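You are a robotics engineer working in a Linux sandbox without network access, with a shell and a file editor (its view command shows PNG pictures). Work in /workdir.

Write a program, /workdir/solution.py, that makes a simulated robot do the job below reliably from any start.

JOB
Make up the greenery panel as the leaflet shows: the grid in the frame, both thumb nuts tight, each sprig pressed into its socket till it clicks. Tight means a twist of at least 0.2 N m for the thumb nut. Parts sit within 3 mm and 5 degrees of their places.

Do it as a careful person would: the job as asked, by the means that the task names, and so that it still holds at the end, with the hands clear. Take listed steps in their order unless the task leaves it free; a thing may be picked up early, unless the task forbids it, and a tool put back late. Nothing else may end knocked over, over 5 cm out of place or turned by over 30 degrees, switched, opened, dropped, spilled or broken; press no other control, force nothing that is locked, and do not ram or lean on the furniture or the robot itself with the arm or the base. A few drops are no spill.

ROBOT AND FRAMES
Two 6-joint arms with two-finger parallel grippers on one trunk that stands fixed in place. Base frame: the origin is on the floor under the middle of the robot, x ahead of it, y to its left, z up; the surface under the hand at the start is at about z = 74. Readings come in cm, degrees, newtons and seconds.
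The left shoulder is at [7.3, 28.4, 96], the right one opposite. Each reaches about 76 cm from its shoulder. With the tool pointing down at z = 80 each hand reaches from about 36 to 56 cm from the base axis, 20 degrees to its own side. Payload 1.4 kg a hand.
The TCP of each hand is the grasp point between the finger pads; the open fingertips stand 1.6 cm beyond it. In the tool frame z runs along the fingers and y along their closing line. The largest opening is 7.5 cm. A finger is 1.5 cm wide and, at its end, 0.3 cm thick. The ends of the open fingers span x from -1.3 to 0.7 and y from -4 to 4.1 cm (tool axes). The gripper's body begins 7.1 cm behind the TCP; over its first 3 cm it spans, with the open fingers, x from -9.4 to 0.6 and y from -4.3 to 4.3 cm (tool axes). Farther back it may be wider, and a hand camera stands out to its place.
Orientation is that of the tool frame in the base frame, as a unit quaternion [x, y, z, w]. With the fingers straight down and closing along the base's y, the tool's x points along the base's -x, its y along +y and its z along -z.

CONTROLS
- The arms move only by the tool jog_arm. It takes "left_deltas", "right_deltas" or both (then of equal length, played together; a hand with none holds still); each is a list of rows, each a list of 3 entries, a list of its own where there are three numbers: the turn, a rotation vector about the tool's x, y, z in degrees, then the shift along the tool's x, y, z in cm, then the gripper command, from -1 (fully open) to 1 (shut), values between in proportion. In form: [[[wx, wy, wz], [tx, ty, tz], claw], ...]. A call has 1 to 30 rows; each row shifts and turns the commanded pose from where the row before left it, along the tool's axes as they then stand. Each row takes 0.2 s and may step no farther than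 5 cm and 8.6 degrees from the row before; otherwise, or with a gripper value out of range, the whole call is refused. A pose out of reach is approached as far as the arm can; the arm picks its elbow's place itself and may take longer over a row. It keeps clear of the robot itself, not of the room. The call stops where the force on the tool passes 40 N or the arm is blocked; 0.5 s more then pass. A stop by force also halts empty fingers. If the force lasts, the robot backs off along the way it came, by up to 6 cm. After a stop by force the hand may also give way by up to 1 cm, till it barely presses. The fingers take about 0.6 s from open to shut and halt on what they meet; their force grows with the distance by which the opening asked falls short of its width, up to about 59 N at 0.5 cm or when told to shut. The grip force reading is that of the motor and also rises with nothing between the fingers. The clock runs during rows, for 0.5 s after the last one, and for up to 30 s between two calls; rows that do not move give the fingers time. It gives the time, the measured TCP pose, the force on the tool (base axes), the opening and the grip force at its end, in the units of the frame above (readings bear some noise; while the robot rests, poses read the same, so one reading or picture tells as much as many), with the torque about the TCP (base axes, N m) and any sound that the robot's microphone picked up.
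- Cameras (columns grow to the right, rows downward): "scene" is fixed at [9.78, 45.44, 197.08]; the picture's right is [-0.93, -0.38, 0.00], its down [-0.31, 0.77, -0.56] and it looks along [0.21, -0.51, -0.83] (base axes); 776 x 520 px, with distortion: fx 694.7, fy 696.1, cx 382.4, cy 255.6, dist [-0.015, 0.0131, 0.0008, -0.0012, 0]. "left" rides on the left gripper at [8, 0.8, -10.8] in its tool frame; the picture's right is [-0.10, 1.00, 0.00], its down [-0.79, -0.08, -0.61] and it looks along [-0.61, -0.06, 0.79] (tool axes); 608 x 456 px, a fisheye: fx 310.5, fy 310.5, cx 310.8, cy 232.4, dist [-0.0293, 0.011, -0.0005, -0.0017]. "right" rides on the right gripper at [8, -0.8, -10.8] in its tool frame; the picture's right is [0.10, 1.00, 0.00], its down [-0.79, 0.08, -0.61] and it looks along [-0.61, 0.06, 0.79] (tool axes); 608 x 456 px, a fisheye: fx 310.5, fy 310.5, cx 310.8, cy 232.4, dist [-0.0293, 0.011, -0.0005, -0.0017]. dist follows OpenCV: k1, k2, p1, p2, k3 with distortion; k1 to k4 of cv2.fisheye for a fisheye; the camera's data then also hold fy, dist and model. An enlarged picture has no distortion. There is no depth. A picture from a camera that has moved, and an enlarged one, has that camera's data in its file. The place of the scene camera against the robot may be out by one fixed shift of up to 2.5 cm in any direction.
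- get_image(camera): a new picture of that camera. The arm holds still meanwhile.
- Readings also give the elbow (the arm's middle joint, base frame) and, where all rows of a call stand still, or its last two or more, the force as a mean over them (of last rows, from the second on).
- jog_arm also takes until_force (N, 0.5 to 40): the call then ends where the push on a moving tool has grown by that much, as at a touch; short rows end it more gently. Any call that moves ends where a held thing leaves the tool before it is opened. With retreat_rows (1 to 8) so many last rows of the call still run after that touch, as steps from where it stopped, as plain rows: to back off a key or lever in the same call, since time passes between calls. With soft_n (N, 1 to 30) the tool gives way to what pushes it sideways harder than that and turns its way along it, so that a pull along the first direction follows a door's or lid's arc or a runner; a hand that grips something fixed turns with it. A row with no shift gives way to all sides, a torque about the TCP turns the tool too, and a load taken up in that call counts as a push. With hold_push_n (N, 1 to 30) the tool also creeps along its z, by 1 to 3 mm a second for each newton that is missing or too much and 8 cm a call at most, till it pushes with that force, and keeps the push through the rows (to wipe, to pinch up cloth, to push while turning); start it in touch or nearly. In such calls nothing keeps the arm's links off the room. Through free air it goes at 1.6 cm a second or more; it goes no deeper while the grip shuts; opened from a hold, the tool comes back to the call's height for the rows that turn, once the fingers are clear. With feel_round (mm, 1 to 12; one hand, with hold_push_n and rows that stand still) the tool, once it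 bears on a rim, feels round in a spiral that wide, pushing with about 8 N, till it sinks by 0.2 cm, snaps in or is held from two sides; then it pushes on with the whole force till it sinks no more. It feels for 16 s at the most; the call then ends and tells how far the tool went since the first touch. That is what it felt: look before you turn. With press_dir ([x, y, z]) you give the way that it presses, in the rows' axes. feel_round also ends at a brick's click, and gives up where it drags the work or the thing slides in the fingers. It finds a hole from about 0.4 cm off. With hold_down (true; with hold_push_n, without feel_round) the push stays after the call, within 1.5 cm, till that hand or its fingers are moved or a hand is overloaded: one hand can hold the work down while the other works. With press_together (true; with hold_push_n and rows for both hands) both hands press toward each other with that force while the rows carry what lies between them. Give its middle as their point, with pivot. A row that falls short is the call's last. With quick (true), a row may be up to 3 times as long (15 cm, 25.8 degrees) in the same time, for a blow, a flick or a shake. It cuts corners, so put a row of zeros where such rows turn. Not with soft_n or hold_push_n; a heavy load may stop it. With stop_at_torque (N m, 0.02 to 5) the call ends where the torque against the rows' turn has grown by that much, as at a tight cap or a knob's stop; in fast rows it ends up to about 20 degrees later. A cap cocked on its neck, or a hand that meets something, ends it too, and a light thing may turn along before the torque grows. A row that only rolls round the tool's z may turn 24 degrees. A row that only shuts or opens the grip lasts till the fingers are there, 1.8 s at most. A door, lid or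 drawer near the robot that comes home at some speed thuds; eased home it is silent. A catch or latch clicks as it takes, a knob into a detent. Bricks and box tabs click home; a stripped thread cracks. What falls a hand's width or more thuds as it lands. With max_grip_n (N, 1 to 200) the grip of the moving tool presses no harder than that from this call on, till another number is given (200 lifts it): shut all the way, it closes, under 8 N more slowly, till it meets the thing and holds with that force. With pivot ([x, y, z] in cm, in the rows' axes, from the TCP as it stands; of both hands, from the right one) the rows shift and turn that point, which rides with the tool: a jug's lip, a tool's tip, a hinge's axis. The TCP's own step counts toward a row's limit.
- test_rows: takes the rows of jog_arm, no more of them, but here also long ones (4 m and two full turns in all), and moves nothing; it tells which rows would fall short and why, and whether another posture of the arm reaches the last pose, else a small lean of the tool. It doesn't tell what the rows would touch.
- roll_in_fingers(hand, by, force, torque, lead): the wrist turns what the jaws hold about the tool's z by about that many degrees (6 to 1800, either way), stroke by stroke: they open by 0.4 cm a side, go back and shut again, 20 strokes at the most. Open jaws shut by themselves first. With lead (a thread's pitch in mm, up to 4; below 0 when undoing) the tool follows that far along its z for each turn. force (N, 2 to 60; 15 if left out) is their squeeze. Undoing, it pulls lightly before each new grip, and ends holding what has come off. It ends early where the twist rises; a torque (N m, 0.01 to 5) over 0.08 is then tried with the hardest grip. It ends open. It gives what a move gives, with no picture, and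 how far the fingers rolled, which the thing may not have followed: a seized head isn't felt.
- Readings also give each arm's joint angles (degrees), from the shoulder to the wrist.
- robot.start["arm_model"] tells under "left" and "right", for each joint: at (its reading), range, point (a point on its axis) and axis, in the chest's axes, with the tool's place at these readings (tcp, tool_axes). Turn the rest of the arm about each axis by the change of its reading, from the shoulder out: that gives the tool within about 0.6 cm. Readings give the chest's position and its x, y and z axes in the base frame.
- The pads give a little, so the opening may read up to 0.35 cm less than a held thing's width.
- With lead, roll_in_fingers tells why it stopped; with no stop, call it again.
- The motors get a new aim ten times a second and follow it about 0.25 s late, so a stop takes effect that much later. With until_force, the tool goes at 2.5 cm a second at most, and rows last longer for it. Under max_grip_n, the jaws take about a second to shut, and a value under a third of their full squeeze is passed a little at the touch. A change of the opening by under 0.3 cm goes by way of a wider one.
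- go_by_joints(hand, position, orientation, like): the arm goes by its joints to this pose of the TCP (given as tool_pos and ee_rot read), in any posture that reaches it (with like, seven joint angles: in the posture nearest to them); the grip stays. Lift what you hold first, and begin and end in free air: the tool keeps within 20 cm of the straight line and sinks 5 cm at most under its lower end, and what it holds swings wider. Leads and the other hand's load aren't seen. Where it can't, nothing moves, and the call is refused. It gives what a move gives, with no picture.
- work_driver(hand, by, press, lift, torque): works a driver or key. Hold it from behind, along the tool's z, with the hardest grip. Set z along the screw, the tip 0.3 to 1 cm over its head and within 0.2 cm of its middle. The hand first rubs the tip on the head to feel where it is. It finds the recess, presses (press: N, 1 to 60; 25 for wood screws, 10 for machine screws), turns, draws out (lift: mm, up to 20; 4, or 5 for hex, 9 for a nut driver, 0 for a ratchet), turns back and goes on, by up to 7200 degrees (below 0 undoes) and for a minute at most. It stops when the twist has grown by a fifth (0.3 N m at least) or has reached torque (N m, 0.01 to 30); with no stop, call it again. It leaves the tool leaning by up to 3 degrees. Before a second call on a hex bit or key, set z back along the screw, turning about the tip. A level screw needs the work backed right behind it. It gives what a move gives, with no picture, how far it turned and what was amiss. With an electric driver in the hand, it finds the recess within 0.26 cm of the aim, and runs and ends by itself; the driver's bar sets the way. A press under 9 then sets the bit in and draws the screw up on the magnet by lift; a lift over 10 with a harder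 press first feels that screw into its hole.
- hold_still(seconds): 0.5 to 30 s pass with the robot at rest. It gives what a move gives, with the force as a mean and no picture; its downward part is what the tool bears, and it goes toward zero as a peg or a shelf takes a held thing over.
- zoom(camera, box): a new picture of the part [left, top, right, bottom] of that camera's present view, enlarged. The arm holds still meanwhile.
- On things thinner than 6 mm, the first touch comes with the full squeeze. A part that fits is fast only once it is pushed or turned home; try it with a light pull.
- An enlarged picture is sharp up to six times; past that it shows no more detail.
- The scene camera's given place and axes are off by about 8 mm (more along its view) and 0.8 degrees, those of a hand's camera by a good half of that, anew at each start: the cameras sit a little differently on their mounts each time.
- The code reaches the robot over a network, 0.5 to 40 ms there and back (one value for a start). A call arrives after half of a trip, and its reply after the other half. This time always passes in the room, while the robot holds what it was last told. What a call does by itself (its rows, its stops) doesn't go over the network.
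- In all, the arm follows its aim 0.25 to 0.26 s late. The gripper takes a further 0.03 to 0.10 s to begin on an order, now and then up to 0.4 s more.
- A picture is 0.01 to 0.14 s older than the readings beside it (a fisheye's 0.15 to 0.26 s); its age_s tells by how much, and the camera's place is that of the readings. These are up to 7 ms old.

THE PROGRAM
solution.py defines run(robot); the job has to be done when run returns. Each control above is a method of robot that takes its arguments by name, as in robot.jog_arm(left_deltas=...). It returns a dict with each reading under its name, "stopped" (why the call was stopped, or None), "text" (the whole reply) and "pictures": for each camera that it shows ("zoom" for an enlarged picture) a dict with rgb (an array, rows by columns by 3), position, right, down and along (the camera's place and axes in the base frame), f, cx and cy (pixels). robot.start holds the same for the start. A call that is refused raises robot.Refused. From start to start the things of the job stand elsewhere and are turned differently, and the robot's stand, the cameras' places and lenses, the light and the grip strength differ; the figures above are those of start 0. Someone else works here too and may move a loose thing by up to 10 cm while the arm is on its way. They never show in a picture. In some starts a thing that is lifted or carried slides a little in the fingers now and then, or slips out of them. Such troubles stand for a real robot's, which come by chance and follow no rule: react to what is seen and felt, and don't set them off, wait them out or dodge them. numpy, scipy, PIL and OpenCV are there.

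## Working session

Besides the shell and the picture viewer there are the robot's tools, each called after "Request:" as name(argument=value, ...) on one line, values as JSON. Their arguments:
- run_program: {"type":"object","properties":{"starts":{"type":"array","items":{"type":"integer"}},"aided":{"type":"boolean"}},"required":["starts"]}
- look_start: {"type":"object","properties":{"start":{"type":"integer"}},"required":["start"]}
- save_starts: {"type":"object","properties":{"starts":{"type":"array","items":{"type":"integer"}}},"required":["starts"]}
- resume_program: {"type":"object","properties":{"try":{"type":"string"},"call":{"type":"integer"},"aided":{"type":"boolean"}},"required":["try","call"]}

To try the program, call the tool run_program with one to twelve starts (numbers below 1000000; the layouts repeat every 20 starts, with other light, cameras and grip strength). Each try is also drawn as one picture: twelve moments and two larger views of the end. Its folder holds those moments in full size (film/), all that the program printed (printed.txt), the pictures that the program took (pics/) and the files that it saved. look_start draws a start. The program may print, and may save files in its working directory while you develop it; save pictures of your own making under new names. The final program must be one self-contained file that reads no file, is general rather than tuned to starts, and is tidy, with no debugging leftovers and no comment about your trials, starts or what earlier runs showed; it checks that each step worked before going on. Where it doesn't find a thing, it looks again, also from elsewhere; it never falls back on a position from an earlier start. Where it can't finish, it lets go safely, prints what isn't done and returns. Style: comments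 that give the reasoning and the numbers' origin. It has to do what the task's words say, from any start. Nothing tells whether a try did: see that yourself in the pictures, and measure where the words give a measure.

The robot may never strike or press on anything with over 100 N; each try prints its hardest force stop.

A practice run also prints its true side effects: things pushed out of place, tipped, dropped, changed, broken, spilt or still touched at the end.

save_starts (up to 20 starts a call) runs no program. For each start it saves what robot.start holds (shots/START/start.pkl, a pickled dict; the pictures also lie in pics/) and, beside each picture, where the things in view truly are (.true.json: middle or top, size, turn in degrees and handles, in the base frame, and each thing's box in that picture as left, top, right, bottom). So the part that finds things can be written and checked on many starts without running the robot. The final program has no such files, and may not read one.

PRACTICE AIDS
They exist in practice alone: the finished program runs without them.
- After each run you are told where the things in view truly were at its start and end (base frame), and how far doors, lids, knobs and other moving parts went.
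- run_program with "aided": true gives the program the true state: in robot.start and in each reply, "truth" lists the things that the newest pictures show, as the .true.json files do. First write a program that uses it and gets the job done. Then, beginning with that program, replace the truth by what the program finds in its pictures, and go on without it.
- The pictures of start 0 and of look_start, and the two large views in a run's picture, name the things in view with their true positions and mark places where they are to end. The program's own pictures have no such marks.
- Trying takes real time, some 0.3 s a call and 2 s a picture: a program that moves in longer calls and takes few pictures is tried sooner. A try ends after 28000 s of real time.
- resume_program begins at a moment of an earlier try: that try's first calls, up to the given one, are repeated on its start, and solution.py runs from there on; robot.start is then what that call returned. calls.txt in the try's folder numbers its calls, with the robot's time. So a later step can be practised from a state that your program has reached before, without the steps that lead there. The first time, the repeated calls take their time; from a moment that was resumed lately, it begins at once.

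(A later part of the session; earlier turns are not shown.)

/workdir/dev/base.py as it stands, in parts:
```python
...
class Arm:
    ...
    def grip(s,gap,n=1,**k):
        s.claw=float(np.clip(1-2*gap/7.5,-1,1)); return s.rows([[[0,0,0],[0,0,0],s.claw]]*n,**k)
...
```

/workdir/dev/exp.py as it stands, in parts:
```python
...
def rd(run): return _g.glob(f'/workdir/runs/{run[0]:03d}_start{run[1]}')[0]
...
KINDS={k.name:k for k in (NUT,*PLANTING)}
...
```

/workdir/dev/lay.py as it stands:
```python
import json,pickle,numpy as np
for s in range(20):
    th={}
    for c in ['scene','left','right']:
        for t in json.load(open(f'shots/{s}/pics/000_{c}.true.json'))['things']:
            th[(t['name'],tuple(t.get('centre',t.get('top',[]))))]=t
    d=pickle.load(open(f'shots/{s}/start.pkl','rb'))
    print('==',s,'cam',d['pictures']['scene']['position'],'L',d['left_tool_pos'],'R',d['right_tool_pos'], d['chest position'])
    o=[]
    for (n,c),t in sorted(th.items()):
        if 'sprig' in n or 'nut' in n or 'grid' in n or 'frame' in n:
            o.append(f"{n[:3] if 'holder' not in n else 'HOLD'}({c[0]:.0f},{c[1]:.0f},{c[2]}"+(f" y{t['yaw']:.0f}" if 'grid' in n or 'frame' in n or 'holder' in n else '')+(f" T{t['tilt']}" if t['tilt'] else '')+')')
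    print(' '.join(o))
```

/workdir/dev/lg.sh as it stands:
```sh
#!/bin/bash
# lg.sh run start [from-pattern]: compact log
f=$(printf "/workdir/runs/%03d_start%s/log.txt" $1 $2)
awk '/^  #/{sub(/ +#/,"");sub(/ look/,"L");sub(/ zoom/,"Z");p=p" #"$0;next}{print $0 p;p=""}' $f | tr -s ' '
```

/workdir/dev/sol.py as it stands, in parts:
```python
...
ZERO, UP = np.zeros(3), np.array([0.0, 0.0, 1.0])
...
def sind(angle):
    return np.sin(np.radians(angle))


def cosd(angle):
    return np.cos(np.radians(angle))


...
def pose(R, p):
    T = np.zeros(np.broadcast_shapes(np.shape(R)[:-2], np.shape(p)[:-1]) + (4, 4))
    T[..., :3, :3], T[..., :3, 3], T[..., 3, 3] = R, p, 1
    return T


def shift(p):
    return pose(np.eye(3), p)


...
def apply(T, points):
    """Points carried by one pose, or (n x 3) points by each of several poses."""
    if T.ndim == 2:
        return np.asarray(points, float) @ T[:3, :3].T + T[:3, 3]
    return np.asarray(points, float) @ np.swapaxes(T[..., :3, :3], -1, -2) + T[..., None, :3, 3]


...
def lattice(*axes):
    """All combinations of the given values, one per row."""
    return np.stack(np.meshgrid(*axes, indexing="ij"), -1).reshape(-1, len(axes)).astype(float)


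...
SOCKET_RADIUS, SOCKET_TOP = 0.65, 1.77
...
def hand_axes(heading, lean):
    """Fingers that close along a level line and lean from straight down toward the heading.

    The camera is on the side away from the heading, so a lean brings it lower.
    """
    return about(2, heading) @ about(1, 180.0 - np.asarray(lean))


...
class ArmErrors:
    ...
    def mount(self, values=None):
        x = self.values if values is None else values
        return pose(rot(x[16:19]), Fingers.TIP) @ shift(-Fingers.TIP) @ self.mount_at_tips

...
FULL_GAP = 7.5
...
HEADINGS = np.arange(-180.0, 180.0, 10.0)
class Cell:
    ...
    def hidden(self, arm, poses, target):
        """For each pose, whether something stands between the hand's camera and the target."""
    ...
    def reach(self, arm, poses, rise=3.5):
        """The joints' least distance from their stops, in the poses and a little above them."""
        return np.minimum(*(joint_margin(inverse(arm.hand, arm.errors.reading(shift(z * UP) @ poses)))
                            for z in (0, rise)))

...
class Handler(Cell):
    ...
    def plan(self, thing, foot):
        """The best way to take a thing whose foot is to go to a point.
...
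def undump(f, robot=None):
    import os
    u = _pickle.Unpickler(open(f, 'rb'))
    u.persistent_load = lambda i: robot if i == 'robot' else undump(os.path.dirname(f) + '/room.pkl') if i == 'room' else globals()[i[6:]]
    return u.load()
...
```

```bash
cd /workdir && cat src/90_job.py
```

```text
# ---------------------------------------------------------------------------
# The job
# ---------------------------------------------------------------------------

PINCH = np.array([0.0, 0.0, 1.0])      # the middle of the fingertips' flat ends, in the tool frame
GRID_MANNER = Manner(PINCH, 3.0, 4.0, (0,), range(0, 50, 10), 0)
GRID_POINTS = lattice(np.linspace(-12.7, 12.7, 9), np.linspace(-8, 8, 6), [0])
TIGHT = 0.38                           # N m: the 0.2 asked, and what friction may add to the reading


def pinch(heading, lean, foot):
    """Poses in which the fingertips hold an upright round thing and end level with its point foot."""
    R = hand_axes(heading, lean)
    drop = np.maximum(0.7 * sind(lean), -0.45 * sind(lean)) + 0.6 * cosd(lean)
    return pose(R, foot + np.multiply.outer(drop, UP) - R @ PINCH)


class Job(Handler):
    def __init__(self, robot):
        super().__init__(robot)
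        self.studied, self.nuts = set(), {}
        self.layer = None          # the arm that is calibrated on the frame and lays the grid

    def steps(self):
        """The leaflet's steps in their order."""
        yield "finding the parts", self.survey
        yield "the grid in the frame", self.seat_grid
        for number in range(NUT.count):
            yield f"{NUT.name} {number + 1}", partial(self.fasten, number)
        for kind in PLANTING:
            for number in range(kind.count):
                yield f"{kind.name} {number + 1}", partial(self.plant, kind)

    def do(self):
        steps = list(self.steps())
        while steps and self.attempt(*steps[0], 6):
            del steps[0]
            checkpoint(self, len(steps))
        if self.busy:
            self.attempt("drawing back", partial(self.rest, self.busy), 3)
        print("Not done: " + ", ".join(name for name, _ in steps) if steps else "The panel is made up.")

    def attempt(self, name, step, times):
        for _ in range(times):
            try:
                log('==', name, self.arms[0].reply['time_s'], self.arms[1].reply['time_s'])
                step()
                return True
            except (Trouble, self.robot.Refused) as trouble:
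                print(f"{name}: {trouble}")
                log('TROUBLE', trouble)
                self.let_go()
        return False

    def let_go(self):
        """Empty the hand safely after a step has gone wrong."""
        arm = self.busy
        if self.held:
            try:
                self.check_grip()
                self.lay_down()
            except (Trouble, self.robot.Refused):
                thing = self.held
                self.release(arm, manner(thing.kind))
                thing.centre[2], thing.axis = TABLE + thing.kind.height, UP
        elif arm and arm.claw == 1:
            if arm.gap > 0.5:
                arm.lower(raised(arm.T, TABLE + 2 - arm.T[2, 3]), 6)
            self.release(arm, GRID_MANNER)

    # -- The grid -----------------------------------------------------------

    def plan_grid(self, grid):
        """The arm, its pose on one of the grid's sockets, and the grid's pose in the frame."""
        index, heading, lean = lattice(range(len(SOCKETS)), HEADINGS, GRID_MANNER.leans).T
        sockets = SOCKETS[index.astype(int)]
        poses = pinch(heading, lean, np.column_stack([sockets, np.full(len(index), BAR + 0.2)]))
        # Best is a grip at the middle, where the grid hangs level, with an eye to either side of the camera.
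        awkward = lean / 15 + norm(sockets) / 2 + np.abs(cosd(heading))
        plans = []
        for arm, turn in itertools.product(self.arms, (0, 180)):
            seat = flat_pose(0, 0, turn, FRAME_FLOOR)
            cost = awkward + sum(self.cost(arm, T @ poses, GRID_MANNER.opening) for T in (grid, self.frame.T @ seat))
            plans.append((cost.min() + 2 * (arm is not self.layer), arm, poses[cost.argmin()], seat))
        cost, *plan = min(plans, key=lambda plan: plan[0])
        if np.isinf(cost):
            raise Trouble("the grid is out of reach")
        return plan

    def locate_grid(self, arm, near):
        """The grid's pose, looked for near a pose and then everywhere."""
        arm.set_gap(FULL_GAP)
        for look in (lambda: self.views(arm, near[:3, 3], 27, 2), self.look_round):
            for pic in look():
                guesses = [near] + [match_from_above(pic, Grid, TABLE + z) for z in (0, FRAME_RIM)]
                fits = [fit for fit in (fit_panel(pic, Grid, guess) for guess in guesses) if fit]
                if fits:
                    return max(fits, key=lambda fit: fit.count).T
        raise Trouble("the grid is nowhere to be seen")

    def is_seated(self, grid):
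        """Both eyes are round their studs and down on the back board; on a stud's top one is 1.8 cm higher."""
        eyes = np.abs(apply(inv(self.frame.T) @ grid, [[STUD_X, 0, 0], [-STUD_X, 0, 0]]))
        log('eyes', eyes.ravel())
        return bool(np.all(np.abs(eyes - [STUD_X, 0, FRAME_FLOOR]) < [0.7, 0.7, 0.45]))

    def seat_grid(self):
        for _ in range(4):
            self.loose_grid = self.locate_grid(self.layer or self.plan_grid(self.loose_grid)[0], self.loose_grid)
            if self.is_seated(self.loose_grid):
                self.grid = Panel(Grid, self.loose_grid, TABLE + FRAME_FLOOR)
                return
            arm, grip, seat = self.plan_grid(self.loose_grid)
            if arm is not self.layer:
                self.calibrate(arm, self.frame, 27, (-15, 0, 15, 30, 45))
                self.layer = arm
            if self.take_grid(arm, grip):
                self.lay_grid(arm, inv(grip), seat)
        raise Trouble("the grid does not go down over the studs")

    def take_grid(self, arm, grip):
        arm.set_gap(GRID_MANNER.opening)
        self.travel(arm, raised(self.loose_grid @ grip, 5))
        for height in (1.8, 0):
            fit = fit_panel(arm.look(), Grid, self.loose_grid)
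            if not fit:
                return False
            self.loose_grid = fit.T
            arm.settle(raised(fit.T @ grip, height))
        arm.shut(200)
        if arm.gap < SOCKET_RADIUS:
            raise Trouble("the fingers missed the grid")
        arm.move_by(3 * UP, 0.7)
        arm.pause()
        return True

    def lay_grid(self, arm, in_hand, seat):
        """Carry the held grid to the frame and lower its eyes over the studs."""

        def held(pics):
            fit = fit_near(pics, Grid, arm.T @ in_hand, (4, 4), 0.5, 0.5, (1.0, 0.6, 0.35, 0.2, 0.12))
            log('held', fit.count, fit.support, fit.x)
            if arm.gap < SOCKET_RADIUS or fit.support < 0.35:
                raise Trouble("the grid slipped in the fingers")
            return inv(arm.T) @ fit.T

        in_hand, frame = held([arm.look()]), self.frame.T
        try:
            self.draw_out(arm, apply(arm.T @ in_hand, GRID_POINTS))
            self.travel(arm, raised(frame @ seat @ inv(in_hand), 3.2), apply(in_hand, GRID_POINTS))
            for attempt in range(8):
                zooms = [arm.zoom(apply(frame, [x, 0, STUD_TOP]), 3) for x in (STUD_X, -STUD_X)]
                in_hand = held([arm.look(), *zooms])
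                # Two lines of sight fix the studs' place; their direction is known from the whole frame.
                fit = fit_near(zooms, Studs, self.frame.T, (0, 0.1), 0.3, 0, (0.7, 0.4, 0.2, 0.1))
                log('studs', fit.count, fit.support, fit.x)
                if fit.support > 0.3:
                    frame = fit.T
                home = frame @ seat @ inv(in_hand)
                arm.settle(raised(home, STUD_TOP - FRAME_FLOOR + 0.3), 0.06, 0.25)
                log('settled', rotvec((arm.T @ inv(home))[:3, :3]), (arm.T - home)[:3, 3])
                # Every other look only brings the eyes close over the studs.
                if attempt % 2 and arm.feel_down(raised(home, -0.2)) < 0.6:
                    break
        finally:
            self.loose_grid = arm.T @ in_hand
        log('left', (arm.T - home)[:3, 3], arm.value('wrist_force'), arm.reply['stopped'])
        self.release(arm, GRID_MANNER)

    def draw_out(self, arm, points):
        """Bring the held grid out from under the robot's base plate, by the shortest way that leaves it room."""
        if self.room.top(points).max() >= PLATE_TOP:
            ways = lattice(range(-14, 15), range(-14, 15), [0])
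            moved = points + ways[:, None]
            clash = np.maximum(self.skyline(moved, 0.5) - moved[..., 2], 0).max(1).reshape(29, 29)
            arm.move_by(ways[np.argmin(5 * ndimage.maximum_filter(clash, 3).ravel() + norm(ways))])

    def study(self, arm):
        """Calibrate an arm on the seated grid before it first works there."""
        if arm not in self.studied:
            self.calibrate(arm, self.grid, 24, (0, 15, 30))
            self.studied.add(arm)

    def on_grid(self, arm, zoom, point):
        """Where a point of the seated grid lies, as the hand's camera sees it now."""
        fit = fit_near([arm.look(), zoom], Grid, self.grid.T, (0.15, 0.3), 0.2, 0.06, (0.5, 0.3, 0.2, 0.12))
        log(' grid', fit.count, fit.support, fit.x)
        return apply(fit.T, point)

    # -- The nuts -----------------------------------------------------------

    def fasten(self, number):
        """Most parts lie to the right, so the stud farther from there gets the first choice of nuts."""
        x = sorted((STUD_X, -STUD_X), key=lambda x: -norm(apply(self.grid.T, [x, 0, 0]) - shoulder("right")))[number]
        if x not in self.nuts:
            self.nuts[x] = self.set_nut(x)
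        self.tighten(x)
        # The frame has a little play between its stops, and turning the nut may have moved it.
        self.grid, self.studied = Panel(Grid, self.grid.T, self.grid.z), set()

    def set_nut(self, x):
        """Put a nut on a stud, where it sinks by 0.38 cm before its thread begins."""
        top = [x, 0, STUD_TOP - FRAME_FLOOR]
        self.fetch(NUT, apply(self.grid.T, top))
        arm, nut = self.busy, self.held
        stud = self.mate(apply(self.grid.T, top), lambda zoom, _: self.on_grid(arm, zoom, top), 0.24)
        self.release(arm, NUT_MANNER._replace(hover=0))
        nut.fitted, nut.axis, nut.centre = True, UP, stud + (EYE_TOP + NUT.height - top[2]) * UP
        return nut

    def stroke(self, arm, nut):
        """The hand poses of the longest clockwise stroke round a nut.

        At a lean of 12 degrees the wrist stays nearly over the nut; more lean reaches farther.
        """
        offset, strokes = nut.centre - shoulder(arm.hand), [(-np.inf, [])]
        headings = atan2d(offset[1], offset[0]) + np.arange(104, -105, -8)
        for lean in (12, 0, 20, 28, 36):
            poses = pinch(headings, np.full(len(headings), lean), nut.centre - 0.4 * UP)
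            runs, count = ndimage.label(self.cost(arm, raised(poses, 1), NUT_MANNER.opening, nut) < 2.5)
            strokes += [(np.sum(runs == run) - abs(lean - 12) / 4, poses[runs == run]) for run in range(1, count + 1)]
        return max(strokes, key=lambda stroke: stroke[0])[1]

    def tighten(self, x):
        """Run the nut down stroke by stroke (6.3 turns), then twist it tight in small steps."""
        nut = self.nuts[x]
        arm = max(self.arms, key=lambda arm: len(self.stroke(arm, nut)) * (1.5 if arm is self.busy else 1))
        self.study(arm)
        stroke = self.stroke(arm, nut)
        if len(stroke) < 6:
            raise Trouble("there is no room to turn the nut")
        log('stroke', len(stroke), stroke[0][:3, 2])

        def grip_afresh(force):
            arm.set_gap(NUT_MANNER.opening)
            arm.follow(stroke[norm((stroke - arm.T)[:, :3, 1]).argmin()::-1], 4.5, 8.5)
            arm.settle(stroke[0], 0.2)
            arm.shut(force)
            if arm.gap < NUT.radius:
                self.nuts.pop(x).fitted = False
                raise Trouble("the nut is not on its stud")

        if norm(arm.T[:3, 3] - nut.centre) > 2.5:
            self.travel(arm, raised(stroke[0], 2.5))
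        turned = 0
        while turned < 4500:
            grip_afresh(30)
            # The hand sinks by 0.1 cm in a stroke, so the nut is pressed lightly into its thread.
            arm.follow(shift(np.linspace(ZERO, -0.1 * UP, len(stroke) - 1)) @ stroke[1:], 4.5, 8.5, stop_at_torque=0.25)
            turned += 8 * (len(stroke) - 1)
            log(' turned', turned, arm.value('wrist_force'), arm.value('moment')[2], arm.gap, bool(arm.reply['stopped']))
            if arm.reply["stopped"] or turned > 2600:
                grip_afresh(200)
                if self.twist(arm, nut):
                    break
        else:
            raise Trouble("the nut does not get tight")
        self.release(arm, NUT_MANNER)
        zoom = arm.zoom(nut.centre, 4)
        seat = shift(self.on_grid(arm, zoom, [x, 0, EYE_TOP + NUT.height]))
        fit = fit_near([zoom], Nut, seat, (1, 0), 0.01, 0.5, (0.6, 0.3, 0.2))
        log('nut', fit.support, fit.x)
        if fit.support < 0.35 or fit.x[5] > 0.45:      # at the start of its thread it is 0.63 cm higher
            raise Trouble("the nut is not down on the grid")

    @staticmethod
    def twist(arm, nut):
        """Turn by 2 degrees at a time; True once the nut has twice in a row stood up to TIGHT."""
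        step = pose(about(2, -2), nut.centre) @ shift(-nut.centre)
        torques = [0]
        for _ in range(18):
            arm.move(step @ arm.T)
            torques.append(arm.value("moment")[2])
            if min(torques[-2:]) > TIGHT:
                break
        log('twist', torques)
        return min(torques[-2:]) > TIGHT

    # -- The sprigs ---------------------------------------------------------

    def plant(self, kind):
        """Fit a sprig into the farthest free socket for its kind, so that none is later in the hand's way."""
        tops = [np.array([*xy, SOCKET_TOP]) for xy in PLANTING[kind]]
        free = [top for top in tops if not any(thing.fitted and norm((thing.centre - apply(self.grid.T, top))[:2]) < 2
                                               for thing in self.things)]
        top = max(free, key=lambda top: norm(apply(self.grid.T, top) - shoulder("right")))
        self.fetch(kind, apply(self.grid.T, top))
        arm, sprig = self.busy, self.held

        def find_socket(zoom, near):
            fit = fit_near([zoom], Socket, shift(near), (0, 0), 0.25, 0.04, (0.5, 0.3, 0.15, 0.1))
            log(' socket', fit.count, fit.support, fit.x[3:])
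            return fit.T[:3, 3] if fit.support > 0.35 else near

        arm.heard = ""
        socket = self.mate(apply(self.grid.T, top), find_socket, 0.5)
        home = raised(arm.T, socket[2] - STEM_LENGTH - apply(arm.T @ self.in_hand, Stem.TIP)[2])
        if "snap" not in arm.heard:
            arm.ease_down(raised(home, -0.6), 18)     # it clicks at about 7 N, more if the stem rubs
        log(' press', (arm.T - home)[:3, 3], arm.value('wrist_force'), arm.heard)
        if "snap" not in arm.heard:
            arm.move_by(2.5 * UP, 0.5)
            raise Trouble(f"the {kind.name} does not click")
        sprig.fitted = True
        self.release(arm, SPRIG_MANNER._replace(opening=5.2))


def run(robot):
    Job(robot).do()
```

```bash
cd /workdir && ls runs/028_start39 | head -30; ls runs | tail -5; python3 dev/lay.py | cut -c1-260; cat dev/exp.py
```

```text
calls.txt
cp11.pkl
cp12.pkl
cp13.pkl
cp14.pkl
film
film.png
log.txt
p
pics
printed.txt
room.pkl
solution.py
026_start20
027_start39
028_start34
028_start36
028_start39
== 0 cam [  9.78  45.44 197.08] L [27.24, -1.82, 95.8] R [15.87, -53.9, 97.97] [-0.02, -0.0, 96.01]
box(19,-61,76.7) box(22,-36,76.7) box(43,-56,77.1) box(53,-43,76.7) lat(34,8,74.9 y166) pur(41,-46,76.0 T48) pur(55,-61,76.7) HOLD(35,-53,74.8 y-90) thu(46,-8,75.0) thu(53,-20,75.0) whi(18,-51,76.7) yel(23,-24,76.7) yel(28,-68,76.8 T140) yel(43,-64,76.7) yel(5
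== 1 cam [ -17.83 -120.05  212.46] L [27.41, -1.46, 95.78] R [28.71, -37.7, 100.06] [-0.0, 0.0, 96.01]
box(27,-51,77.1) box(34,-58,76.7) box(56,-43,76.7) box(58,-58,76.7) lat(37,7,74.9 y-143) pur(36,-43,76.8 T38) pur(49,-59,76.7) HOLD(40,-48,74.8 y-90) thu(21,-46,75.0) thu(57,-31,75.0) wal(44,-23,75.3 y-90) whi(26,-20,76.7) yel(27,-45,77.1) yel(27,-28,76.7) yel
== 2 cam [ -30.02 -143.05  181.54] L [27.06, -4.47, 95.8] R [29.64, -44.99, 95.75] [-0.0, 0.0, 96.0]
box(27,-51,77.1) box(35,-58,76.7) box(58,-38,76.7) box(60,-53,76.7) lat(48,14,74.9 y4) pur(25,-59,76.7) pur(48,-59,76.7) HOLD(40,-48,74.8 y-90) thu(26,-17,75.0) thu(27,-30,75.0) whi(36,-42,76.7) yel(22,-45,76.7) yel(24,-37,76.7) yel(31,-24,76.7) yel(58,-46,76.
== 3 cam [ -46.43 -127.9   191.86] L [27.09, -3.11, 95.83] R [18.61, -62.97, 95.79] [0.01, -0.01, 95.98]
box(29,-62,76.7) box(30,-40,76.7) box(30,-28,76.7) box(44,-65,76.7) lat(48,7,74.9 y1) pur(38,-47,76.2 T91) pur(38,-63,76.7) HOLD(45,-53,74.8 y-90) thu(29,-34,75.0) thu(40,-10,75.0) whi(35,-21,76.7) yel(31,-47,76.7) yel(42,-56,77.1) yel(62,-63,76.7) yel(70,-55,
== 4 cam [-26.76  50.64 182.54] L [27.31, -0.44, 95.8] R [27.5, -34.19, 100.21] [-0.0, -0.0, 96.01]
box(32,-36,77.1) box(35,-45,76.7) box(48,-36,77.1) box(48,-30,77.1) lat(48,20,74.9 y-2) pur(43,-30,77.1) pur(46,-44,76.7) HOLD(40,-33,74.8 y-90) thu(28,4,75.0) thu(29,-15,75.0) wal(44,-8,75.3 y-90) whi(24,-23,76.7) yel(24,-38,76.7) yel(32,-26,76.7) yel(38,-36,
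== 5 cam [  -6.64 -133.22  193.88] L [27.24, -1.44, 95.81] R [28.3, -34.89, 100.76] [-0.02, 0.01, 96.0]
box(24,-30,76.7) box(32,-41,77.1) box(45,-32,76.7) box(62,-45,76.7) lat(41,16,74.9 y-1) pur(28,-20,76.7) pur(32,-35,77.1) HOLD(40,-38,74.8 y-90) thu(24,4,75.0) thu(26,-12,75.0) wal(44,-13,75.3 y-90) whi(38,-35,77.1) yel(27,-50,76.7) yel(34,-50,76.7) yel(43,-44
== 6 cam [-22.13  51.57 174.87] L [27.25, -3.58, 95.79] R [18.75, -62.74, 95.73] [0.01, -0.01, 96.0]
box(23,-56,76.7) box(32,-49,77.1) box(48,-42,77.1) box(62,-55,76.7) lat(33,10,74.9 y77) pur(32,-42,77.1) pur(43,-42,77.1) thu(28,-11,75.0) thu(31,-34,75.0) whi(32,-56,76.7) yel(25,-35,76.7) yel(30,-24,76.7) yel(39,-58,76.7) yel(52,-54,76.7)
== 7 cam [ 11.5   52.23 189.48] L [27.2, -2.21, 95.79] R [30.44, -38.08, 95.79] [-0.0, -0.0, 95.99]
box(44,-45,76.7) box(52,-43,76.7) box(52,-27,76.7) box(53,-36,77.1) lat(47,22,74.9 y-4) pur(30,-42,76.7) pur(71,-39,76.7) HOLD(45,-33,74.8 y-90) thu(32,3,75.0) thu(63,-11,75.0) whi(37,-44,76.7) yel(32,-30,77.1) yel(33,-22,76.7) yel(48,-36,77.1) yel(71,-33,76.7
== 8 cam [  3.03 -75.31 150.4 ] L [27.23, -2.61, 95.78] R [30.31, -34.59, 95.74] [0.0, 0.01, 96.01]
box(29,-51,76.7) box(36,-52,76.7) box(61,-55,76.7) box(63,-24,76.7) lat(48,14,74.9 y156) pur(44,-55,76.7) pur(48,-40,77.1) HOLD(45,-43,74.8 y-90) thu(28,-7,75.0) thu(32,-16,75.0) wal(49,-18,75.3 y-90) whi(33,-31,76.8 T136) yel(26,-42,76.7) yel(30,-28,76.7) yel
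== 9 cam [  5.52 -69.07 188.42] L [27.38, 1.88, 95.77] R [26.85, -28.9, 101.98] [-0.01, -0.0, 96.0]
box(23,-39,76.7) box(32,-31,77.1) box(33,-38,76.7) box(51,-34,76.7) lat(39,24,74.9 y7) pur(34,-22,76.7) pur(46,-22,76.7) HOLD(40,-28,74.8 y-90) thu(24,-4,75.0) thu(31,-10,75.0) wal(44,-3,75.3 y-90) whi(42,-39,76.7) yel(25,-28,76.6 T22) yel(43,-31,77.1) yel(54,
== 10 cam [-30.82 -82.32 219.27] L [27.14, -2.85, 95.85] R [27.84, -27.98, 95.75] [0.01, 0.0, 96.02]
box(28,-31,76.7) box(37,-36,77.1) box(53,-36,77.1) box(65,-34,76.7) lat(44,23,74.9 y128) pur(32,-23,76.7) pur(55,-44,76.7) HOLD(45,-33,74.8 y-90) thu(31,1,75.0) thu(36,-14,75.0) wal(49,-8,75.3 y-90) whi(42,-30,77.1) yel(42,-36,77.1) yel(43,-45,76.7) yel(51,-26
== 11 cam [  18.02 -104.24  138.9 ] L [27.02, -4.65, 95.81] R [15.9, -53.89, 99.73] [0.0, 0.01, 96.01]
box(32,-59,76.7) box(39,-46,76.2 T90) box(47,-64,76.7) box(53,-56,77.1) lat(46,4,74.9 y134) pur(30,-28,76.7) pur(62,-67,76.7) thu(25,-14,75.0) thu(63,-43,75.0) wal(49,-28,75.3 y-90) whi(54,-65,76.7) yel(32,-41,76.7) yel(33,-20,76.7) yel(42,-56,77.1) yel(65,-57
== 12 cam [  7.59 -86.82 154.84] L [27.25, -2.11, 95.83] R [28.61, -34.01, 100.28] [-0.0, -0.01, 96.01]
box(34,-42,76.7) box(44,-63,76.7) box(64,-43,76.7) box(68,-55,76.7) lat(42,9,74.9 y-29) pur(30,-21,76.7) pur(66,-64,76.7) HOLD(45,-53,74.8 y-90) thu(36,-22,75.0) thu(42,-10,75.0) wal(49,-28,75.3 y-90) whi(63,-33,76.7) yel(26,-40,76.7) yel(29,-55,76.7) yel(33,-
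== 13 cam [-22.84  49.5  177.99] L [27.23, -0.82, 95.8] R [15.81, -53.83, 99.48] [-0.0, 0.0, 95.97]
box(26,-23,76.7) box(32,-51,77.1) box(56,-44,76.7) box(58,-33,76.7) lat(48,8,74.9 y-5) pur(30,-42,76.7) pur(37,-58,76.7) HOLD(40,-48,74.8 y-90) thu(29,-31,75.0) thu(30,-7,75.0) whi(39,-42,76.7) yel(28,-59,76.7) yel(38,-51,77.1) yel(55,-61,76.7) yel(55,-54,76.7
== 14 cam [  7.81  77.18 113.48] L [27.42, 0.36, 95.81] R [22.39, -60.92, 95.72] [0.01, -0.01, 95.98]
box(32,-36,77.1) box(53,-45,76.7) box(60,-27,76.7) box(61,-42,76.7) lat(46,26,74.9 y-106) pur(39,-27,76.7) pur(52,-27,75.7 T57) thu(30,2,75.0) thu(35,8,75.0) whi(31,-45,76.7) yel(28,-23,76.7) yel(44,-45,76.7) yel(44,-39,76.7) yel(74,-34,76.7)
== 15 cam [ 15.74  26.88 164.35] L [26.95, -4.78, 95.78] R [18.68, -62.48, 95.81] [-0.01, 0.0, 96.0]
box(21,-38,76.7) box(22,-56,77.1) box(34,-62,76.7) box(62,-50,76.7) lat(42,7,74.9 y-88) pur(27,-50,77.1) pur(38,-50,77.1) HOLD(35,-53,74.8 y-90) thu(24,-32,75.0) thu(39,-9,75.0) whi(21,-63,76.7) yel(18,-48,76.7) yel(24,-21,76.7) yel(40,-65,76.7) yel(60,-58,76.
== 16 cam [ 12.96  22.98 184.7 ] L [26.93, 4.32, 98.36] R [27.9, -57.34, 95.82] [0.01, -0.01, 96.01]
box(37,-30,77.1) box(44,-37,76.7) box(54,-31,77.1) box(54,-24,77.1) lat(53,33,74.9 y76) pur(43,-24,77.1) pur(63,-7,76.7) thu(31,-14,75.0) thu(32,13,75.0) whi(36,-19,76.8 T136) yel(36,-38,76.7) yel(53,-39,76.7) yel(59,-24,77.1) yel(68,-34,76.7)
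== 17 cam [ 17.45 -67.27 155.29] L [27.4, -1.2, 95.79] R [26.28, -33.48, 95.73] [0.01, 0.01, 96.02]
box(25,-47,76.7) box(48,-41,77.1) box(48,-35,77.1) box(65,-40,76.7) lat(41,22,74.9 y-13) pur(56,-33,76.7) pur(58,-40,76.7) HOLD(40,-38,74.8 y-90) thu(29,-6,75.0) thu(58,-1,75.0) wal(44,-13,75.3 y-90) whi(40,-31,76.7) yel(25,-31,76.7) yel(28,-21,76.7) yel(34,-4
== 18 cam [-36.83  91.13 199.29] L [27.2, -2.15, 95.85] R [15.79, -54.35, 98.24] [0.01, 0.01, 96.01]
box(27,-51,77.1) box(37,-42,76.7) box(48,-45,77.1) box(61,-58,76.7) lat(41,12,74.9 y137) pur(30,-31,76.7) pur(34,-59,76.7) thu(24,-27,75.0) thu(29,-9,75.0) wal(44,-23,75.3 y-90) whi(23,-58,76.7) yel(27,-39,76.7) yel(29,-20,76.7) yel(47,-59,76.7) yel(56,-47,76.
== 19 cam [ 37.79 -60.22 163.41] L [33.55, 21.05, 97.96] R [28.02, -43.36, 98.08] [-0.01, -0.0, 96.0]
box(42,-16,76.7) box(52,-14,77.1) box(67,-8,76.7) box(73,-2,76.7) lat(22,49,74.9 y40) pur(32,-0,76.7) pur(55,-1,77.1) thu(24,4,75.0) thu(56,-18,75.0) wal(40,15,75.3 y-45) whi(74,13,76.7) yel(36,-11,76.7) yel(40,-2,76.7 T180) yel(60,-6,77.1) yel(61,-14,76.7)
from util import *
def survey(robot):
    arms={h:Arm(robot,h) for h in SIDE}; pics={h:[] for h in SIDE}
    for h,a in arms.items():
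        s=SIDE[h]
        st=[(50,22,96,-20,0),(45,36,104,25,25),(20,36,104,-30,20),(0,22,96,25,0),(-15,37,104,20,28),(-40,34,104,-10,15),(-35,22,96,-15,0)]
        for az,r,z,hd,ln in st:
            a.follow(a.sweep(a.T,a.station(s*az,r,z,s*hd,ln)),4.5,8.5); a.jog([(ZERO,ZERO)]); pics[h].append(a.look())
    return arms,pics
def strip(o):
    if isinstance(o,Picture):
        for k in ('smooth','colours','clear'): o.__dict__.pop(k,None)
        o.masks={}
class P(pickle.Pickler):
    def persistent_id(s,o):
        strip(o)
        return 'robot' if o is s.robot and o is not None else None
def save(o,f,robot=None):
    with open(f,'wb') as fh: p=P(fh); p.robot=robot; p.dump(o)
def restore(f,robot=None):
    u=pickle.Unpickler(open(f,'rb')); u.persistent_load=lambda i:robot; return u.load()
def say(arm,tag=''):
    r=arm.reply; h=arm.hand
    extra=[l for l in r['text'].split('\n') if not l.startswith(('left_','right_','chest','time_s'))]
    print(tag,'t',r['time_s'],'p',arm.T[:3,3],'F',r.get(h+'_mean force',r[h+'_wrist_force']),'M',r[h+'_moment'],'gap',arm.gap,r[h+'_grasp_force'],'|',' '.join(extra)[:420])
def d6(T): return np.r_[rotvec(T[:3,:3]),T[:3,3]]
def job1(robot):
    J=restore('/workdir/runs/007_start1/job.pkl',robot); J2,D=restore('/workdir/runs/009_start1/d.pkl')
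    for a in J.arms: a.errors.values=np.r_[a.errors.values,0,0,0]
    arm=J.arms[1]; J.grid=Panel(Grid,J.frame.T,74.9)
    for e in D['panel']: e[0].arm=arm; J.sight(e[0],J.grid)
    J.calibration.solve()
    K={k.name:k for k in (NUT,*PLANTING)}
    for t in J.things: t.kind=K[t.kind.name]
    return J,arm
import glob as _g
def rd(run): return _g.glob(f'/workdir/runs/{run[0]:03d}_start{run[1]}')[0]
def shot(run,n):
    q,a,H,held,things,grid,frame=undump(f'{rd(run)}/p/{n}.pkl'); q.rgb=cv2.imdecode(q.rgb,1)[:,:,::-1].copy()
    q.args,q.H,q.held,q.things,q.grid,q.frame,q.n=a,H,held,things,grid,frame,n; return q
def lab(p,im=None):
    im=show(p) if im is None else im; cv2.putText(im,str(p.n),(6,26),0,.9,(0,255,255),2); return im
def over(im,p,shape,T,col=(0,0,255),r=1.5): return dots(im,p.project(apply(T,shape.outline(apply(inv(T),p.T[:3,3]))[:,0])),col,r)
import re
def logs(run): return open(rd(run)+'/log.txt').read()
KINDS={k.name:k for k in (NUT,*PLANTING)}
def vec(s): return np.array(s.split(),float)
def locs(run):
    """(kind, centre, axis, zoom numbers) for each 'located' line"""
    out=[];z=[]
    for l in logs(run).splitlines():
        m=re.match(r'  #(\d+) zoom',l)
        if m: z.append(int(m[1])); continue
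        m=re.match(r'located (\w+ \w+) \[(.*?)\] \[(.*?)\]',l)
        if m: out.append((KINDS[m[1]],vec(m[2]),unit(vec(m[3])),z))
        if not l.startswith(('  #','stem','PATH')): z=[]
    return out
def first_cp(run):
    job=undump(sorted(_g.glob(rd(run)+'/cp*.pkl'),key=lambda f:-int(f.split('cp')[-1][:-4]))[0])[0]
    for t in job.things: t.kind=KINDS[t.kind.name]
    return job
def all_runs(lo,hi=999): return [(int(d.split('/')[-1][:3]),int(d.split('start')[1])) for d in sorted(_g.glob('/workdir/runs/*_start*')) if lo<=int(d.split('/')[-1][:3])<=hi and _g.glob(d+'/p/3.pkl')]
def survey_pics(run,job):
    pics=[shot(run,int(m)) for m in re.findall(r'#(\d+) look',logs(run))[:14]]
    for p in pics: p.arm=[a for a in job.arms if a.hand==p.arm.hand][0]
    return pics
```

View /workdir/shots/19/pics/000_scene.png

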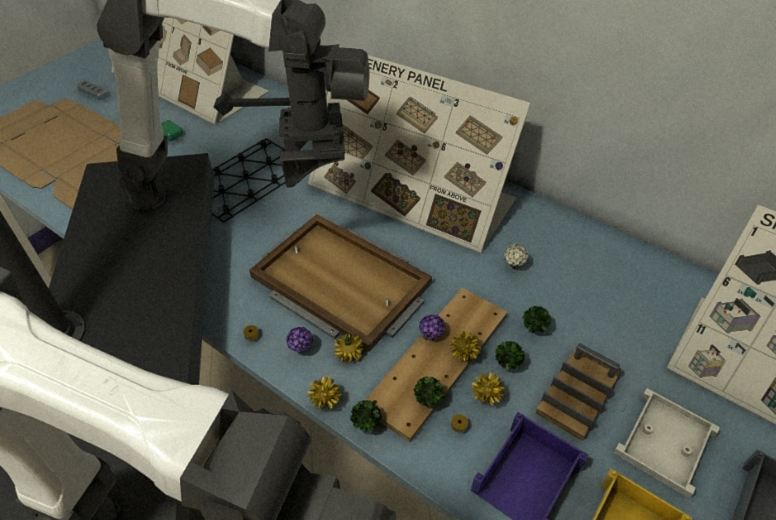

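```bash
cd /workdir/dev && cat util.py | head -30; cat build.sh; cat > t1.py <<'E'
from exp import *
job=undump(rd((28,39))+'/cp11.pkl')[0]
for t in job.things: t.kind=KINDS[t.kind.name]
for t in job.things:
    if t.centre[0]>65:
        print(t.kind.name,t.centre)
        for arm in job.arms:
            for d in (19,23,27,31):
                out=[]
                for lean in (0,15,30,45,60):
                    R = hand_axes(*lattice(HEADINGS, [lean]).T)
                    poses = pose(R, t.centre - R @ apply(arm.errors.mount(), d * np.array([0, -sind(18), cosd(18)])))
                    cost = job.cost(arm, shift(-2 * UP) @ poses, FULL_GAP)+5*job.hidden(arm,poses,t.centre)
                    out.append((lean,round(cost.min(),1),int((cost<10).sum()),round(job.reach(arm,poses).max())))
                print(' ',arm.hand,d,out)
        p=job.plan(t,apply(job.grid.T,[0,0,SOCKET_TOP])); print('  plan',p.cost,p.arm.hand,-p.grip[2,:3])
E
python3 t1.py
```

```text
import json,pickle,glob,sys,time
from sol import *
import sol
from mont import mont
np.set_printoptions(precision=2,suppress=True,linewidth=190)
class FakeArm:
    def __init__(s,hand,q=None,gap=7.5): s.hand=hand; s.q=q; s.gap=gap; s.errors=ArmErrors(hand)
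def rawpic(path):
    p=json.load(open(path[:-4]+'.json')); p['rgb']=cv2.imread(path)[:,:,::-1].copy(); return p
def loadpic(path,hand=None,gap=7.5,tint=None,arm=None):
    p=rawpic(path); name=path[:-4].split('_')[-1]
    if arm: hand=arm.hand
    hand=hand or (name if name in SIDE else None)
    if tint is None: tint=table_colour(rawpic(path.rsplit('/',1)[0]+f'/000_{hand or "scene"}.png')['rgb'])
    if hand:
        arm=arm or FakeArm(hand); arm.gap=gap; arm.q=inverse(hand,Picture(p,tint).stand@inv(nominal_mount(hand)))
    return Picture(p,tint,arm)
def truth(s):
    th={}
    for c in ['scene','left','right']:
        for t in json.load(open(f'/workdir/shots/{s%20}/pics/000_{c}.true.json'))['things']: th[(t['name'],tuple(t.get('centre',[])))]=t
    return list(th.values())
def show(pic,g=0.7): return (255*(pic.rgb[:,:,::-1]/255.)**g).astype(np.uint8).copy()
def dots(im,uv,col=(0,0,255),r=1,k=1):
    for p in np.reshape(uv,(-1,2)):
        if np.all(np.abs(p)<5000): cv2.circle(im,tuple(np.round(((p+.5)*k-.5)*8).astype(int).tolist()),int(r*8),col,-1,cv2.LINE_AA,3)
    return im
def tri(pics,uvs):
    A=np.zeros((3,3));b=np.zeros(3)
    for p,uv in zip(pics,uvs):
#!/bin/bash
# build.sh [extra python line]: development build
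cd /workdir; cat src/*.py dev/hooks.py > dev/sol.py; cp dev/sol.py solution.py; echo "$1" >> solution.py; python3 -m pyflakes solution.py 2>/dev/null
python3 -c "import ast;ast.parse(open('/workdir/solution.py').read())"
white sprig [74.   13.   77.85]
  left 19 [(0, np.float64(inf), 0, -22), (15, np.float64(inf), 0, -22), (30, np.float64(inf), 0, -22), (45, np.float64(inf), 0, -22), (60, np.float64(0.0), 6, 37)]
  left 23 [(0, np.float64(inf), 0, -22), (15, np.float64(inf), 0, -22), (30, np.float64(inf), 0, -22), (45, np.float64(0.0), 5, 15), (60, np.float64(0.0), 7, 52)]
  left 27 [(0, np.float64(inf), 0, -22), (15, np.float64(inf), 0, -22), (30, np.float64(inf), 0, -22), (45, np.float64(0.0), 6, 32), (60, np.float64(0.0), 7, 64)]
  left 31 [(0, np.float64(inf), 0, -22), (15, np.float64(inf), 0, -22), (30, np.float64(inf), 0, -22), (45, np.float64(0.0), 7, 44), (60, np.float64(0.0), 7, 65)]
  right 19 [(0, np.float64(inf), 0, -22), (15, np.float64(inf), 0, -22), (30, np.float64(inf), 0, -22), (45, np.float64(inf), 0, -22), (60, np.float64(inf), 0, -22)]
  right 23 [(0, np.float64(inf), 0, -22), (15, np.float64(inf), 0, -22), (30, np.float64(inf), 0, -22), (45, np.float64(inf), 0, -22), (60, np.float64(inf), 0, -16)]
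  right 27 [(0, np.float64(inf), 0, -22), (15, np.float64(inf), 0, -22), (30, np.float64(inf), 0, -22), (45, np.float64(inf), 0, -22), (60, np.float64(0.0), 5, 22)]
  right 31 [(0, np.float64(inf), 0, -22), (15, np.float64(inf), 0, -22), (30, np.float64(inf), 0, -22), (45, np.float64(inf), 0, -22), (60, np.float64(0.0), 4, 40)]
  plan 4.247437029250249 left [ 0.68 -0.5   0.53]
boxwood sprig [66.5  -9.   77.85]
  left 19 [(0, np.float64(inf), 0, -22), (15, np.float64(inf), 0, -22), (30, np.float64(inf), 0, -22), (45, np.float64(inf), 0, -22), (60, np.float64(2.3), 5, 29)]
  left 23 [(0, np.float64(inf), 0, -22), (15, np.float64(inf), 0, -22), (30, np.float64(inf), 0, -22), (45, np.float64(1.7), 2, 0), (60, np.float64(0.0), 7, 45)]
  left 27 [(0, np.float64(inf), 0, -22), (15, np.float64(inf), 0, -22), (30, np.float64(inf), 0, -22), (45, np.float64(0.0), 6, 22), (60, np.float64(0.0), 8, 59)]
  left 31 [(0, np.float64(inf), 0, -22), (15, np.float64(inf), 0, -22), (30, np.float64(inf), 0, -22), (45, np.float64(0.0), 7, 36), (60, np.float64(0.0), 8, 66)]
  right 19 [(0, np.float64(inf), 0, -22), (15, np.float64(inf), 0, -22), (30, np.float64(inf), 0, -22), (45, np.float64(0.0), 9, 30), (60, np.float64(5.0), 5, 58)]
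  right 23 [(0, np.float64(inf), 0, -22), (15, np.float64(inf), 0, -22), (30, np.float64(inf), 0, -22), (45, np.float64(0.0), 9, 43), (60, np.float64(5.0), 6, 64)]
  right 27 [(0, np.float64(inf), 0, -22), (15, np.float64(inf), 0, -22), (30, np.float64(0.4), 4, 4), (45, np.float64(0.0), 10, 54), (60, np.float64(0.0), 7, 63)]
  right 31 [(0, np.float64(inf), 0, -22), (15, np.float64(inf), 0, -22), (30, np.float64(0.0), 6, 17), (45, np.float64(0.0), 10, 63), (60, np.float64(0.0), 10, 56)]
  plan 4.314943323702245 right [ 0.79 -0.    0.62]
boxwood sprig [73.   -2.5  77.85]
  left 19 [(0, np.float64(inf), 0, -22), (15, np.float64(inf), 0, -22), (30, np.float64(inf), 0, -22), (45, np.float64(inf), 0, -22), (60, np.float64(0.0), 3, 14)]
  left 23 [(0, np.float64(inf), 0, -22), (15, np.float64(inf), 0, -22), (30, np.float64(inf), 0, -22), (45, np.float64(inf), 0, -22), (60, np.float64(0.0), 7, 35)]
  left 27 [(0, np.float64(inf), 0, -22), (15, np.float64(inf), 0, -22), (30, np.float64(inf), 0, -22), (45, np.float64(0.4), 3, 6), (60, np.float64(0.0), 8, 50)]
  left 31 [(0, np.float64(inf), 0, -22), (15, np.float64(inf), 0, -22), (30, np.float64(inf), 0, -22), (45, np.float64(0.0), 6, 25), (60, np.float64(0.0), 8, 63)]
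  right 19 [(0, np.float64(inf), 0, -22), (15, np.float64(inf), 0, -22), (30, np.float64(inf), 0, -22), (45, np.float64(inf), 0, -22), (60, np.float64(5.1), 1, 23)]
  right 23 [(0, np.float64(inf), 0, -22), (15, np.float64(inf), 0, -22), (30, np.float64(inf), 0, -22), (45, np.float64(inf), 0, -9), (60, np.float64(0.0), 4, 42)]
  right 27 [(0, np.float64(inf), 0, -22), (15, np.float64(inf), 0, -22), (30, np.float64(inf), 0, -22), (45, np.float64(0.0), 5, 19), (60, np.float64(0.0), 8, 56)]
  right 31 [(0, np.float64(inf), 0, -22), (15, np.float64(inf), 0, -22), (30, np.float64(inf), 0, -22), (45, np.float64(0.0), 7, 34), (60, np.float64(0.0), 7, 66)]
  plan 23.502065898521558 right [0.56 0.71 0.44]
```

```bash
cd /workdir && for a in "28 34" "28 36" "24 48"; do echo "#### $a"; dev/lg.sh $a | grep -E "^(==|studs|settled|left|nut|TROUBLE|BLOCKED|PATHCLEAR|SHORT| RIM| press| OTHER| NOTE| STOP|twist|MOVED|ASIDE|lay)" | cut -c1-140; done
```

```text
#### 28 34
== finding the parts 0.0 0.0
== the grid in the frame 22.6 46.5
studs 66 0.59 [ 0. 0. -0. -0.04 0.02 0. ]
settled [-0.14 -0.16 -0.07] [ 0.03 -0.04 2.22]
studs 84 0.75 [ 0. 0. -0. -0.08 0.04 0. ]
settled [ 0.05 -0.01 -0.04] [-0.01 -0.01 2.07]
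left [ 0.21 0.1 -0.21] [-4.8, 3.0, 5.0] None
== thumb nut 1 133.3 46.5
twist [0, 0.11, 0.3, 0.28, 0.3, 0.35, 0.34, 0.41, 0.46]
nut 0.91 [ 0.05 -0.05 0. 0. -0. 0.07]
== thumb nut 2 359.3 46.5
twist [0, 0.29, 0.44, 0.44]
nut 0.47 [ 0.01 0.12 0. -0. -0. 0.2 ]
== white sprig 1 365.5 601.3
 press [-0.01 -0. -0.05] [-0.7, -1.2, 3.6] heard: snap
== yellow sprig 1 365.5 669.1
 press [ 0.03 0.02 -0.11] [-2.6, 0.5, 0.9] heard: snap
== yellow sprig 2 365.5 711.5
 press [-0.01 -0.02 0.11] [-1.4, -1.2, 2.2] heard: snap
== yellow sprig 3 365.5 761.5
 press [-0.01 -0.01 0.02] [-3.7, -1.4, 2.2] heard: snap
== yellow sprig 4 365.5 807.4
 press [-0.02 0.02 0.12] [-1.8, -0.3, 1.0] heard: snap
== purple sprig 1 365.5 845.9
 OTHER 35 0.95 8.97
lay 13.05 [ 30.55 -10.14 76.39] [ 0.14 -0.82 0.56]
 RIM [ 0.45 0.05 -0.11] [ 0.37 0.04 -0.05]
 press [ 0. -0. 0.06] [-5.0, -2.5, 3.3] heard: snap
== purple sprig 2 365.5 968.0
 press [ 0.02 -0.01 0.03] [0.7, 0.7, -0.2] heard: snap
== boxwood sprig 1 365.5 1018.7
 press [-0.02 0.04 0.06] [0.2, 1.1, 0.6] heard: snap
== boxwood sprig 2 365.5 1063.0
 press [ 0. -0.05 -0.03] [-0.6, -0.1, 3.8] heard: snap
== boxwood sprig 3 365.5 1112.3
 press [-0.06 0.03 0.08] [-1.6, -2.3, 3.2] heard: snap
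== boxwood sprig 4 365.5 1151.7
 press [-0.06 0.04 0.02] [-2.5, -1.6, 6.9] heard: snap
== drawing back 365.5 1200.0
#### 28 36
== finding the parts 0.0 0.0
== the grid in the frame 22.6 49.4
studs 108 0.96 [ 0. 0. -0. -0.01 -0.01 0. ]
settled [ 0.03 -0.12 0.15] [-0. -0.01 2.03]
studs 101 0.9 [ 0. 0. -0. 0.11 -0.19 0. ]
settled [ 0.32 0.27 -0.11] [-0.08 -0.01 1.99]
left [-0.11 0.07 0.13] [-2.3, 2.2, -0.8] stopped in row 2 (left hand): the force on the tool changed by as much as was asked; the commanded 
== thumb nut 1 121.6 49.4
 RIM [0.1 0.02 0.05] [ 0.14 -0.07 -0.05]
twist [0, 0.26, 0.26, 0.31, 0.39, 0.41]
nut 0.77 [ 0.1 0.05 0. -0. 0. 0.12]
== thumb nut 2 356.5 49.4
twist [0, 0.3, 0.23, 0.29, 0.39, 0.37, 0.38, 0.46, 0.5]
nut 0.91 [ 0.01 0.09 0. -0. -0. 0.15]
== white sprig 1 362.6 588.1
lay 17.28 [32. 1. 76.17] [-0.77 0.64 -0. ]
MOVED [31.36 0.48 76.03] [32.86 2.48 77.85] #384L #385Z #389L #390Z
 OTHER 32 0.58 12.03
 RIM [-0.63 -0.26 -0.1 ] [-1. -0.34 -0.05]
BLOCKED [-0.78 -0.29 -1.13] [-7.0, -0.7, 4.2]
 press [-0.03 0.02 0.16] [-3.8, -1.8, 6.9] heard: snap
== yellow sprig 1 362.6 726.0
 press [-0.04 -0. 0.05] [-1.4, 0.3, 1.1] heard: snap
== yellow sprig 2 362.6 773.9
 press [-0.05 0.01 0.07] [-0.4, -1.8, 3.7] heard: snap
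== yellow sprig 3 362.6 819.3
 press [-0.11 0.05 0.09] [0.1, -0.7, 2.4] heard: snap
== yellow sprig 4 362.6 854.1
 press [-0.03 0.03 0.01] [1.3, 0.0, 2.2] heard: snap
== purple sprig 1 362.6 893.9
 press [-0.06 0.01 0.07] [0.3, 0.0, 5.3] heard: snap
== purple sprig 2 362.6 935.9
 press [-0.06 -0.01 -0.01] [-0.1, -1.7, 4.5] heard: snap
== boxwood sprig 1 362.6 974.6
 press [-0.04 -0.02 0.08] [-2.1, -1.7, 1.6] heard: snap
== boxwood sprig 2 362.6 1018.4
 press [-0.08 0. 0.07] [-2.1, -2.4, 5.6] heard: snap
== boxwood sprig 3 362.6 1062.7
 press [-0.06 -0.04 0.01] [-0.6, 0.0, 1.2] heard: snap
== boxwood sprig 4 362.6 1105.0
 press [-0.02 -0.04 0.13] [-0.2, -2.5, 2.1] heard: snap
== drawing back 362.6 1148.3
#### 24 48
== finding the parts 0.0 0.0
== the grid in the frame 22.5 47.7
studs 74 0.54 [-0. -0. 0.19 -0.1 0.17 -0.11]
studs 87 0.64 [ 0. -0. -0.13 -0. -0. 0.01]
left 0.16 [ 0.11 -0.2 -0.04]
== the first thumb nut 22.5 120.0
 RIM [ 0.1 -0. 0.06] [ 0.19 0.07 -0.05]
twist [0, 0.16, 0.3, 0.28, 0.33, 0.36, 0.42, 0.38, 0.47, 0.55]
nut 0.95 [ 0.08 0.08 0. 0.02 -0.01 0.22] #214Z
== the second thumb nut 22.5 359.1
twist [0, 0.14, 0.09, 0.18, 0.2, 0.43, 0.35, 0.39, 0.46]
nut 1.0 [ 0.11 -0.02 0. 0.06 -0.01 0.19] #334Z
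== white sprig 1 22.5 592.3
ASIDE yellow sprig [ 30. -28. 77.85]
lay 9.75 [35.55 7.05 76.39] [-0.64 0.53 0.56]
lay 18.71 [47.76 12.05 76.17] [0.46 0.79 0.41]
 press [ 0.01 -0.02 0.21] [-4.9, 5.4, 4.9] heard: snap
== yellow sprig 1 819.8 760.1
 press [ 0.03 0.02 -0.02] [-0.5, -0.3, 3.5] heard: snap
== yellow sprig 2 830.4 868.6
 press [ 0.02 0.01 -0.03] [-0.9, 0.6, 1.1] heard: snap
== yellow sprig 3 830.4 910.8
 OTHER 41 1.0 10.34
 press [ 0.01 -0.07 -0.15] [-1.3, 0.5, 5.1] heard: snap
== yellow sprig 4 830.4 974.9
 press [-0. 0.02 0.02] [-1.9, 0.8, 1.7] heard: snap
== purple sprig 1 830.4 1014.7
 press [ 0.01 -0.03 -0.13] [-4.1, -1.5, 3.0] heard: snap
== purple sprig 2 830.4 1060.9
 press [-0.06 -0. 0.03] [-3.2, -1.0, 7.0] heard: snap
== boxwood sprig 1 830.4 1103.2
 press [-0.04 -0.05 0.01] [-0.5, 0.1, 0.5] heard: snap
== boxwood sprig 2 830.4 1144.7
 press [ 0.01 -0.01 0.03] [0.0, -0.1, -0.1] heard: snap
== boxwood sprig 3 830.4 1191.2
 RIM [0.2 0.11 0.06] [ 0.28 0.23 -0.05]
 press [-0. -0.01 -0.01] [0.3, 0.0, 5.7] heard: snap
== boxwood sprig 4 830.4 1243.4
 press [-0.02 -0.03 -0.14] [-0.5, -0.7, 5.3] heard: snap
== drawing back 830.4 1288.9
```

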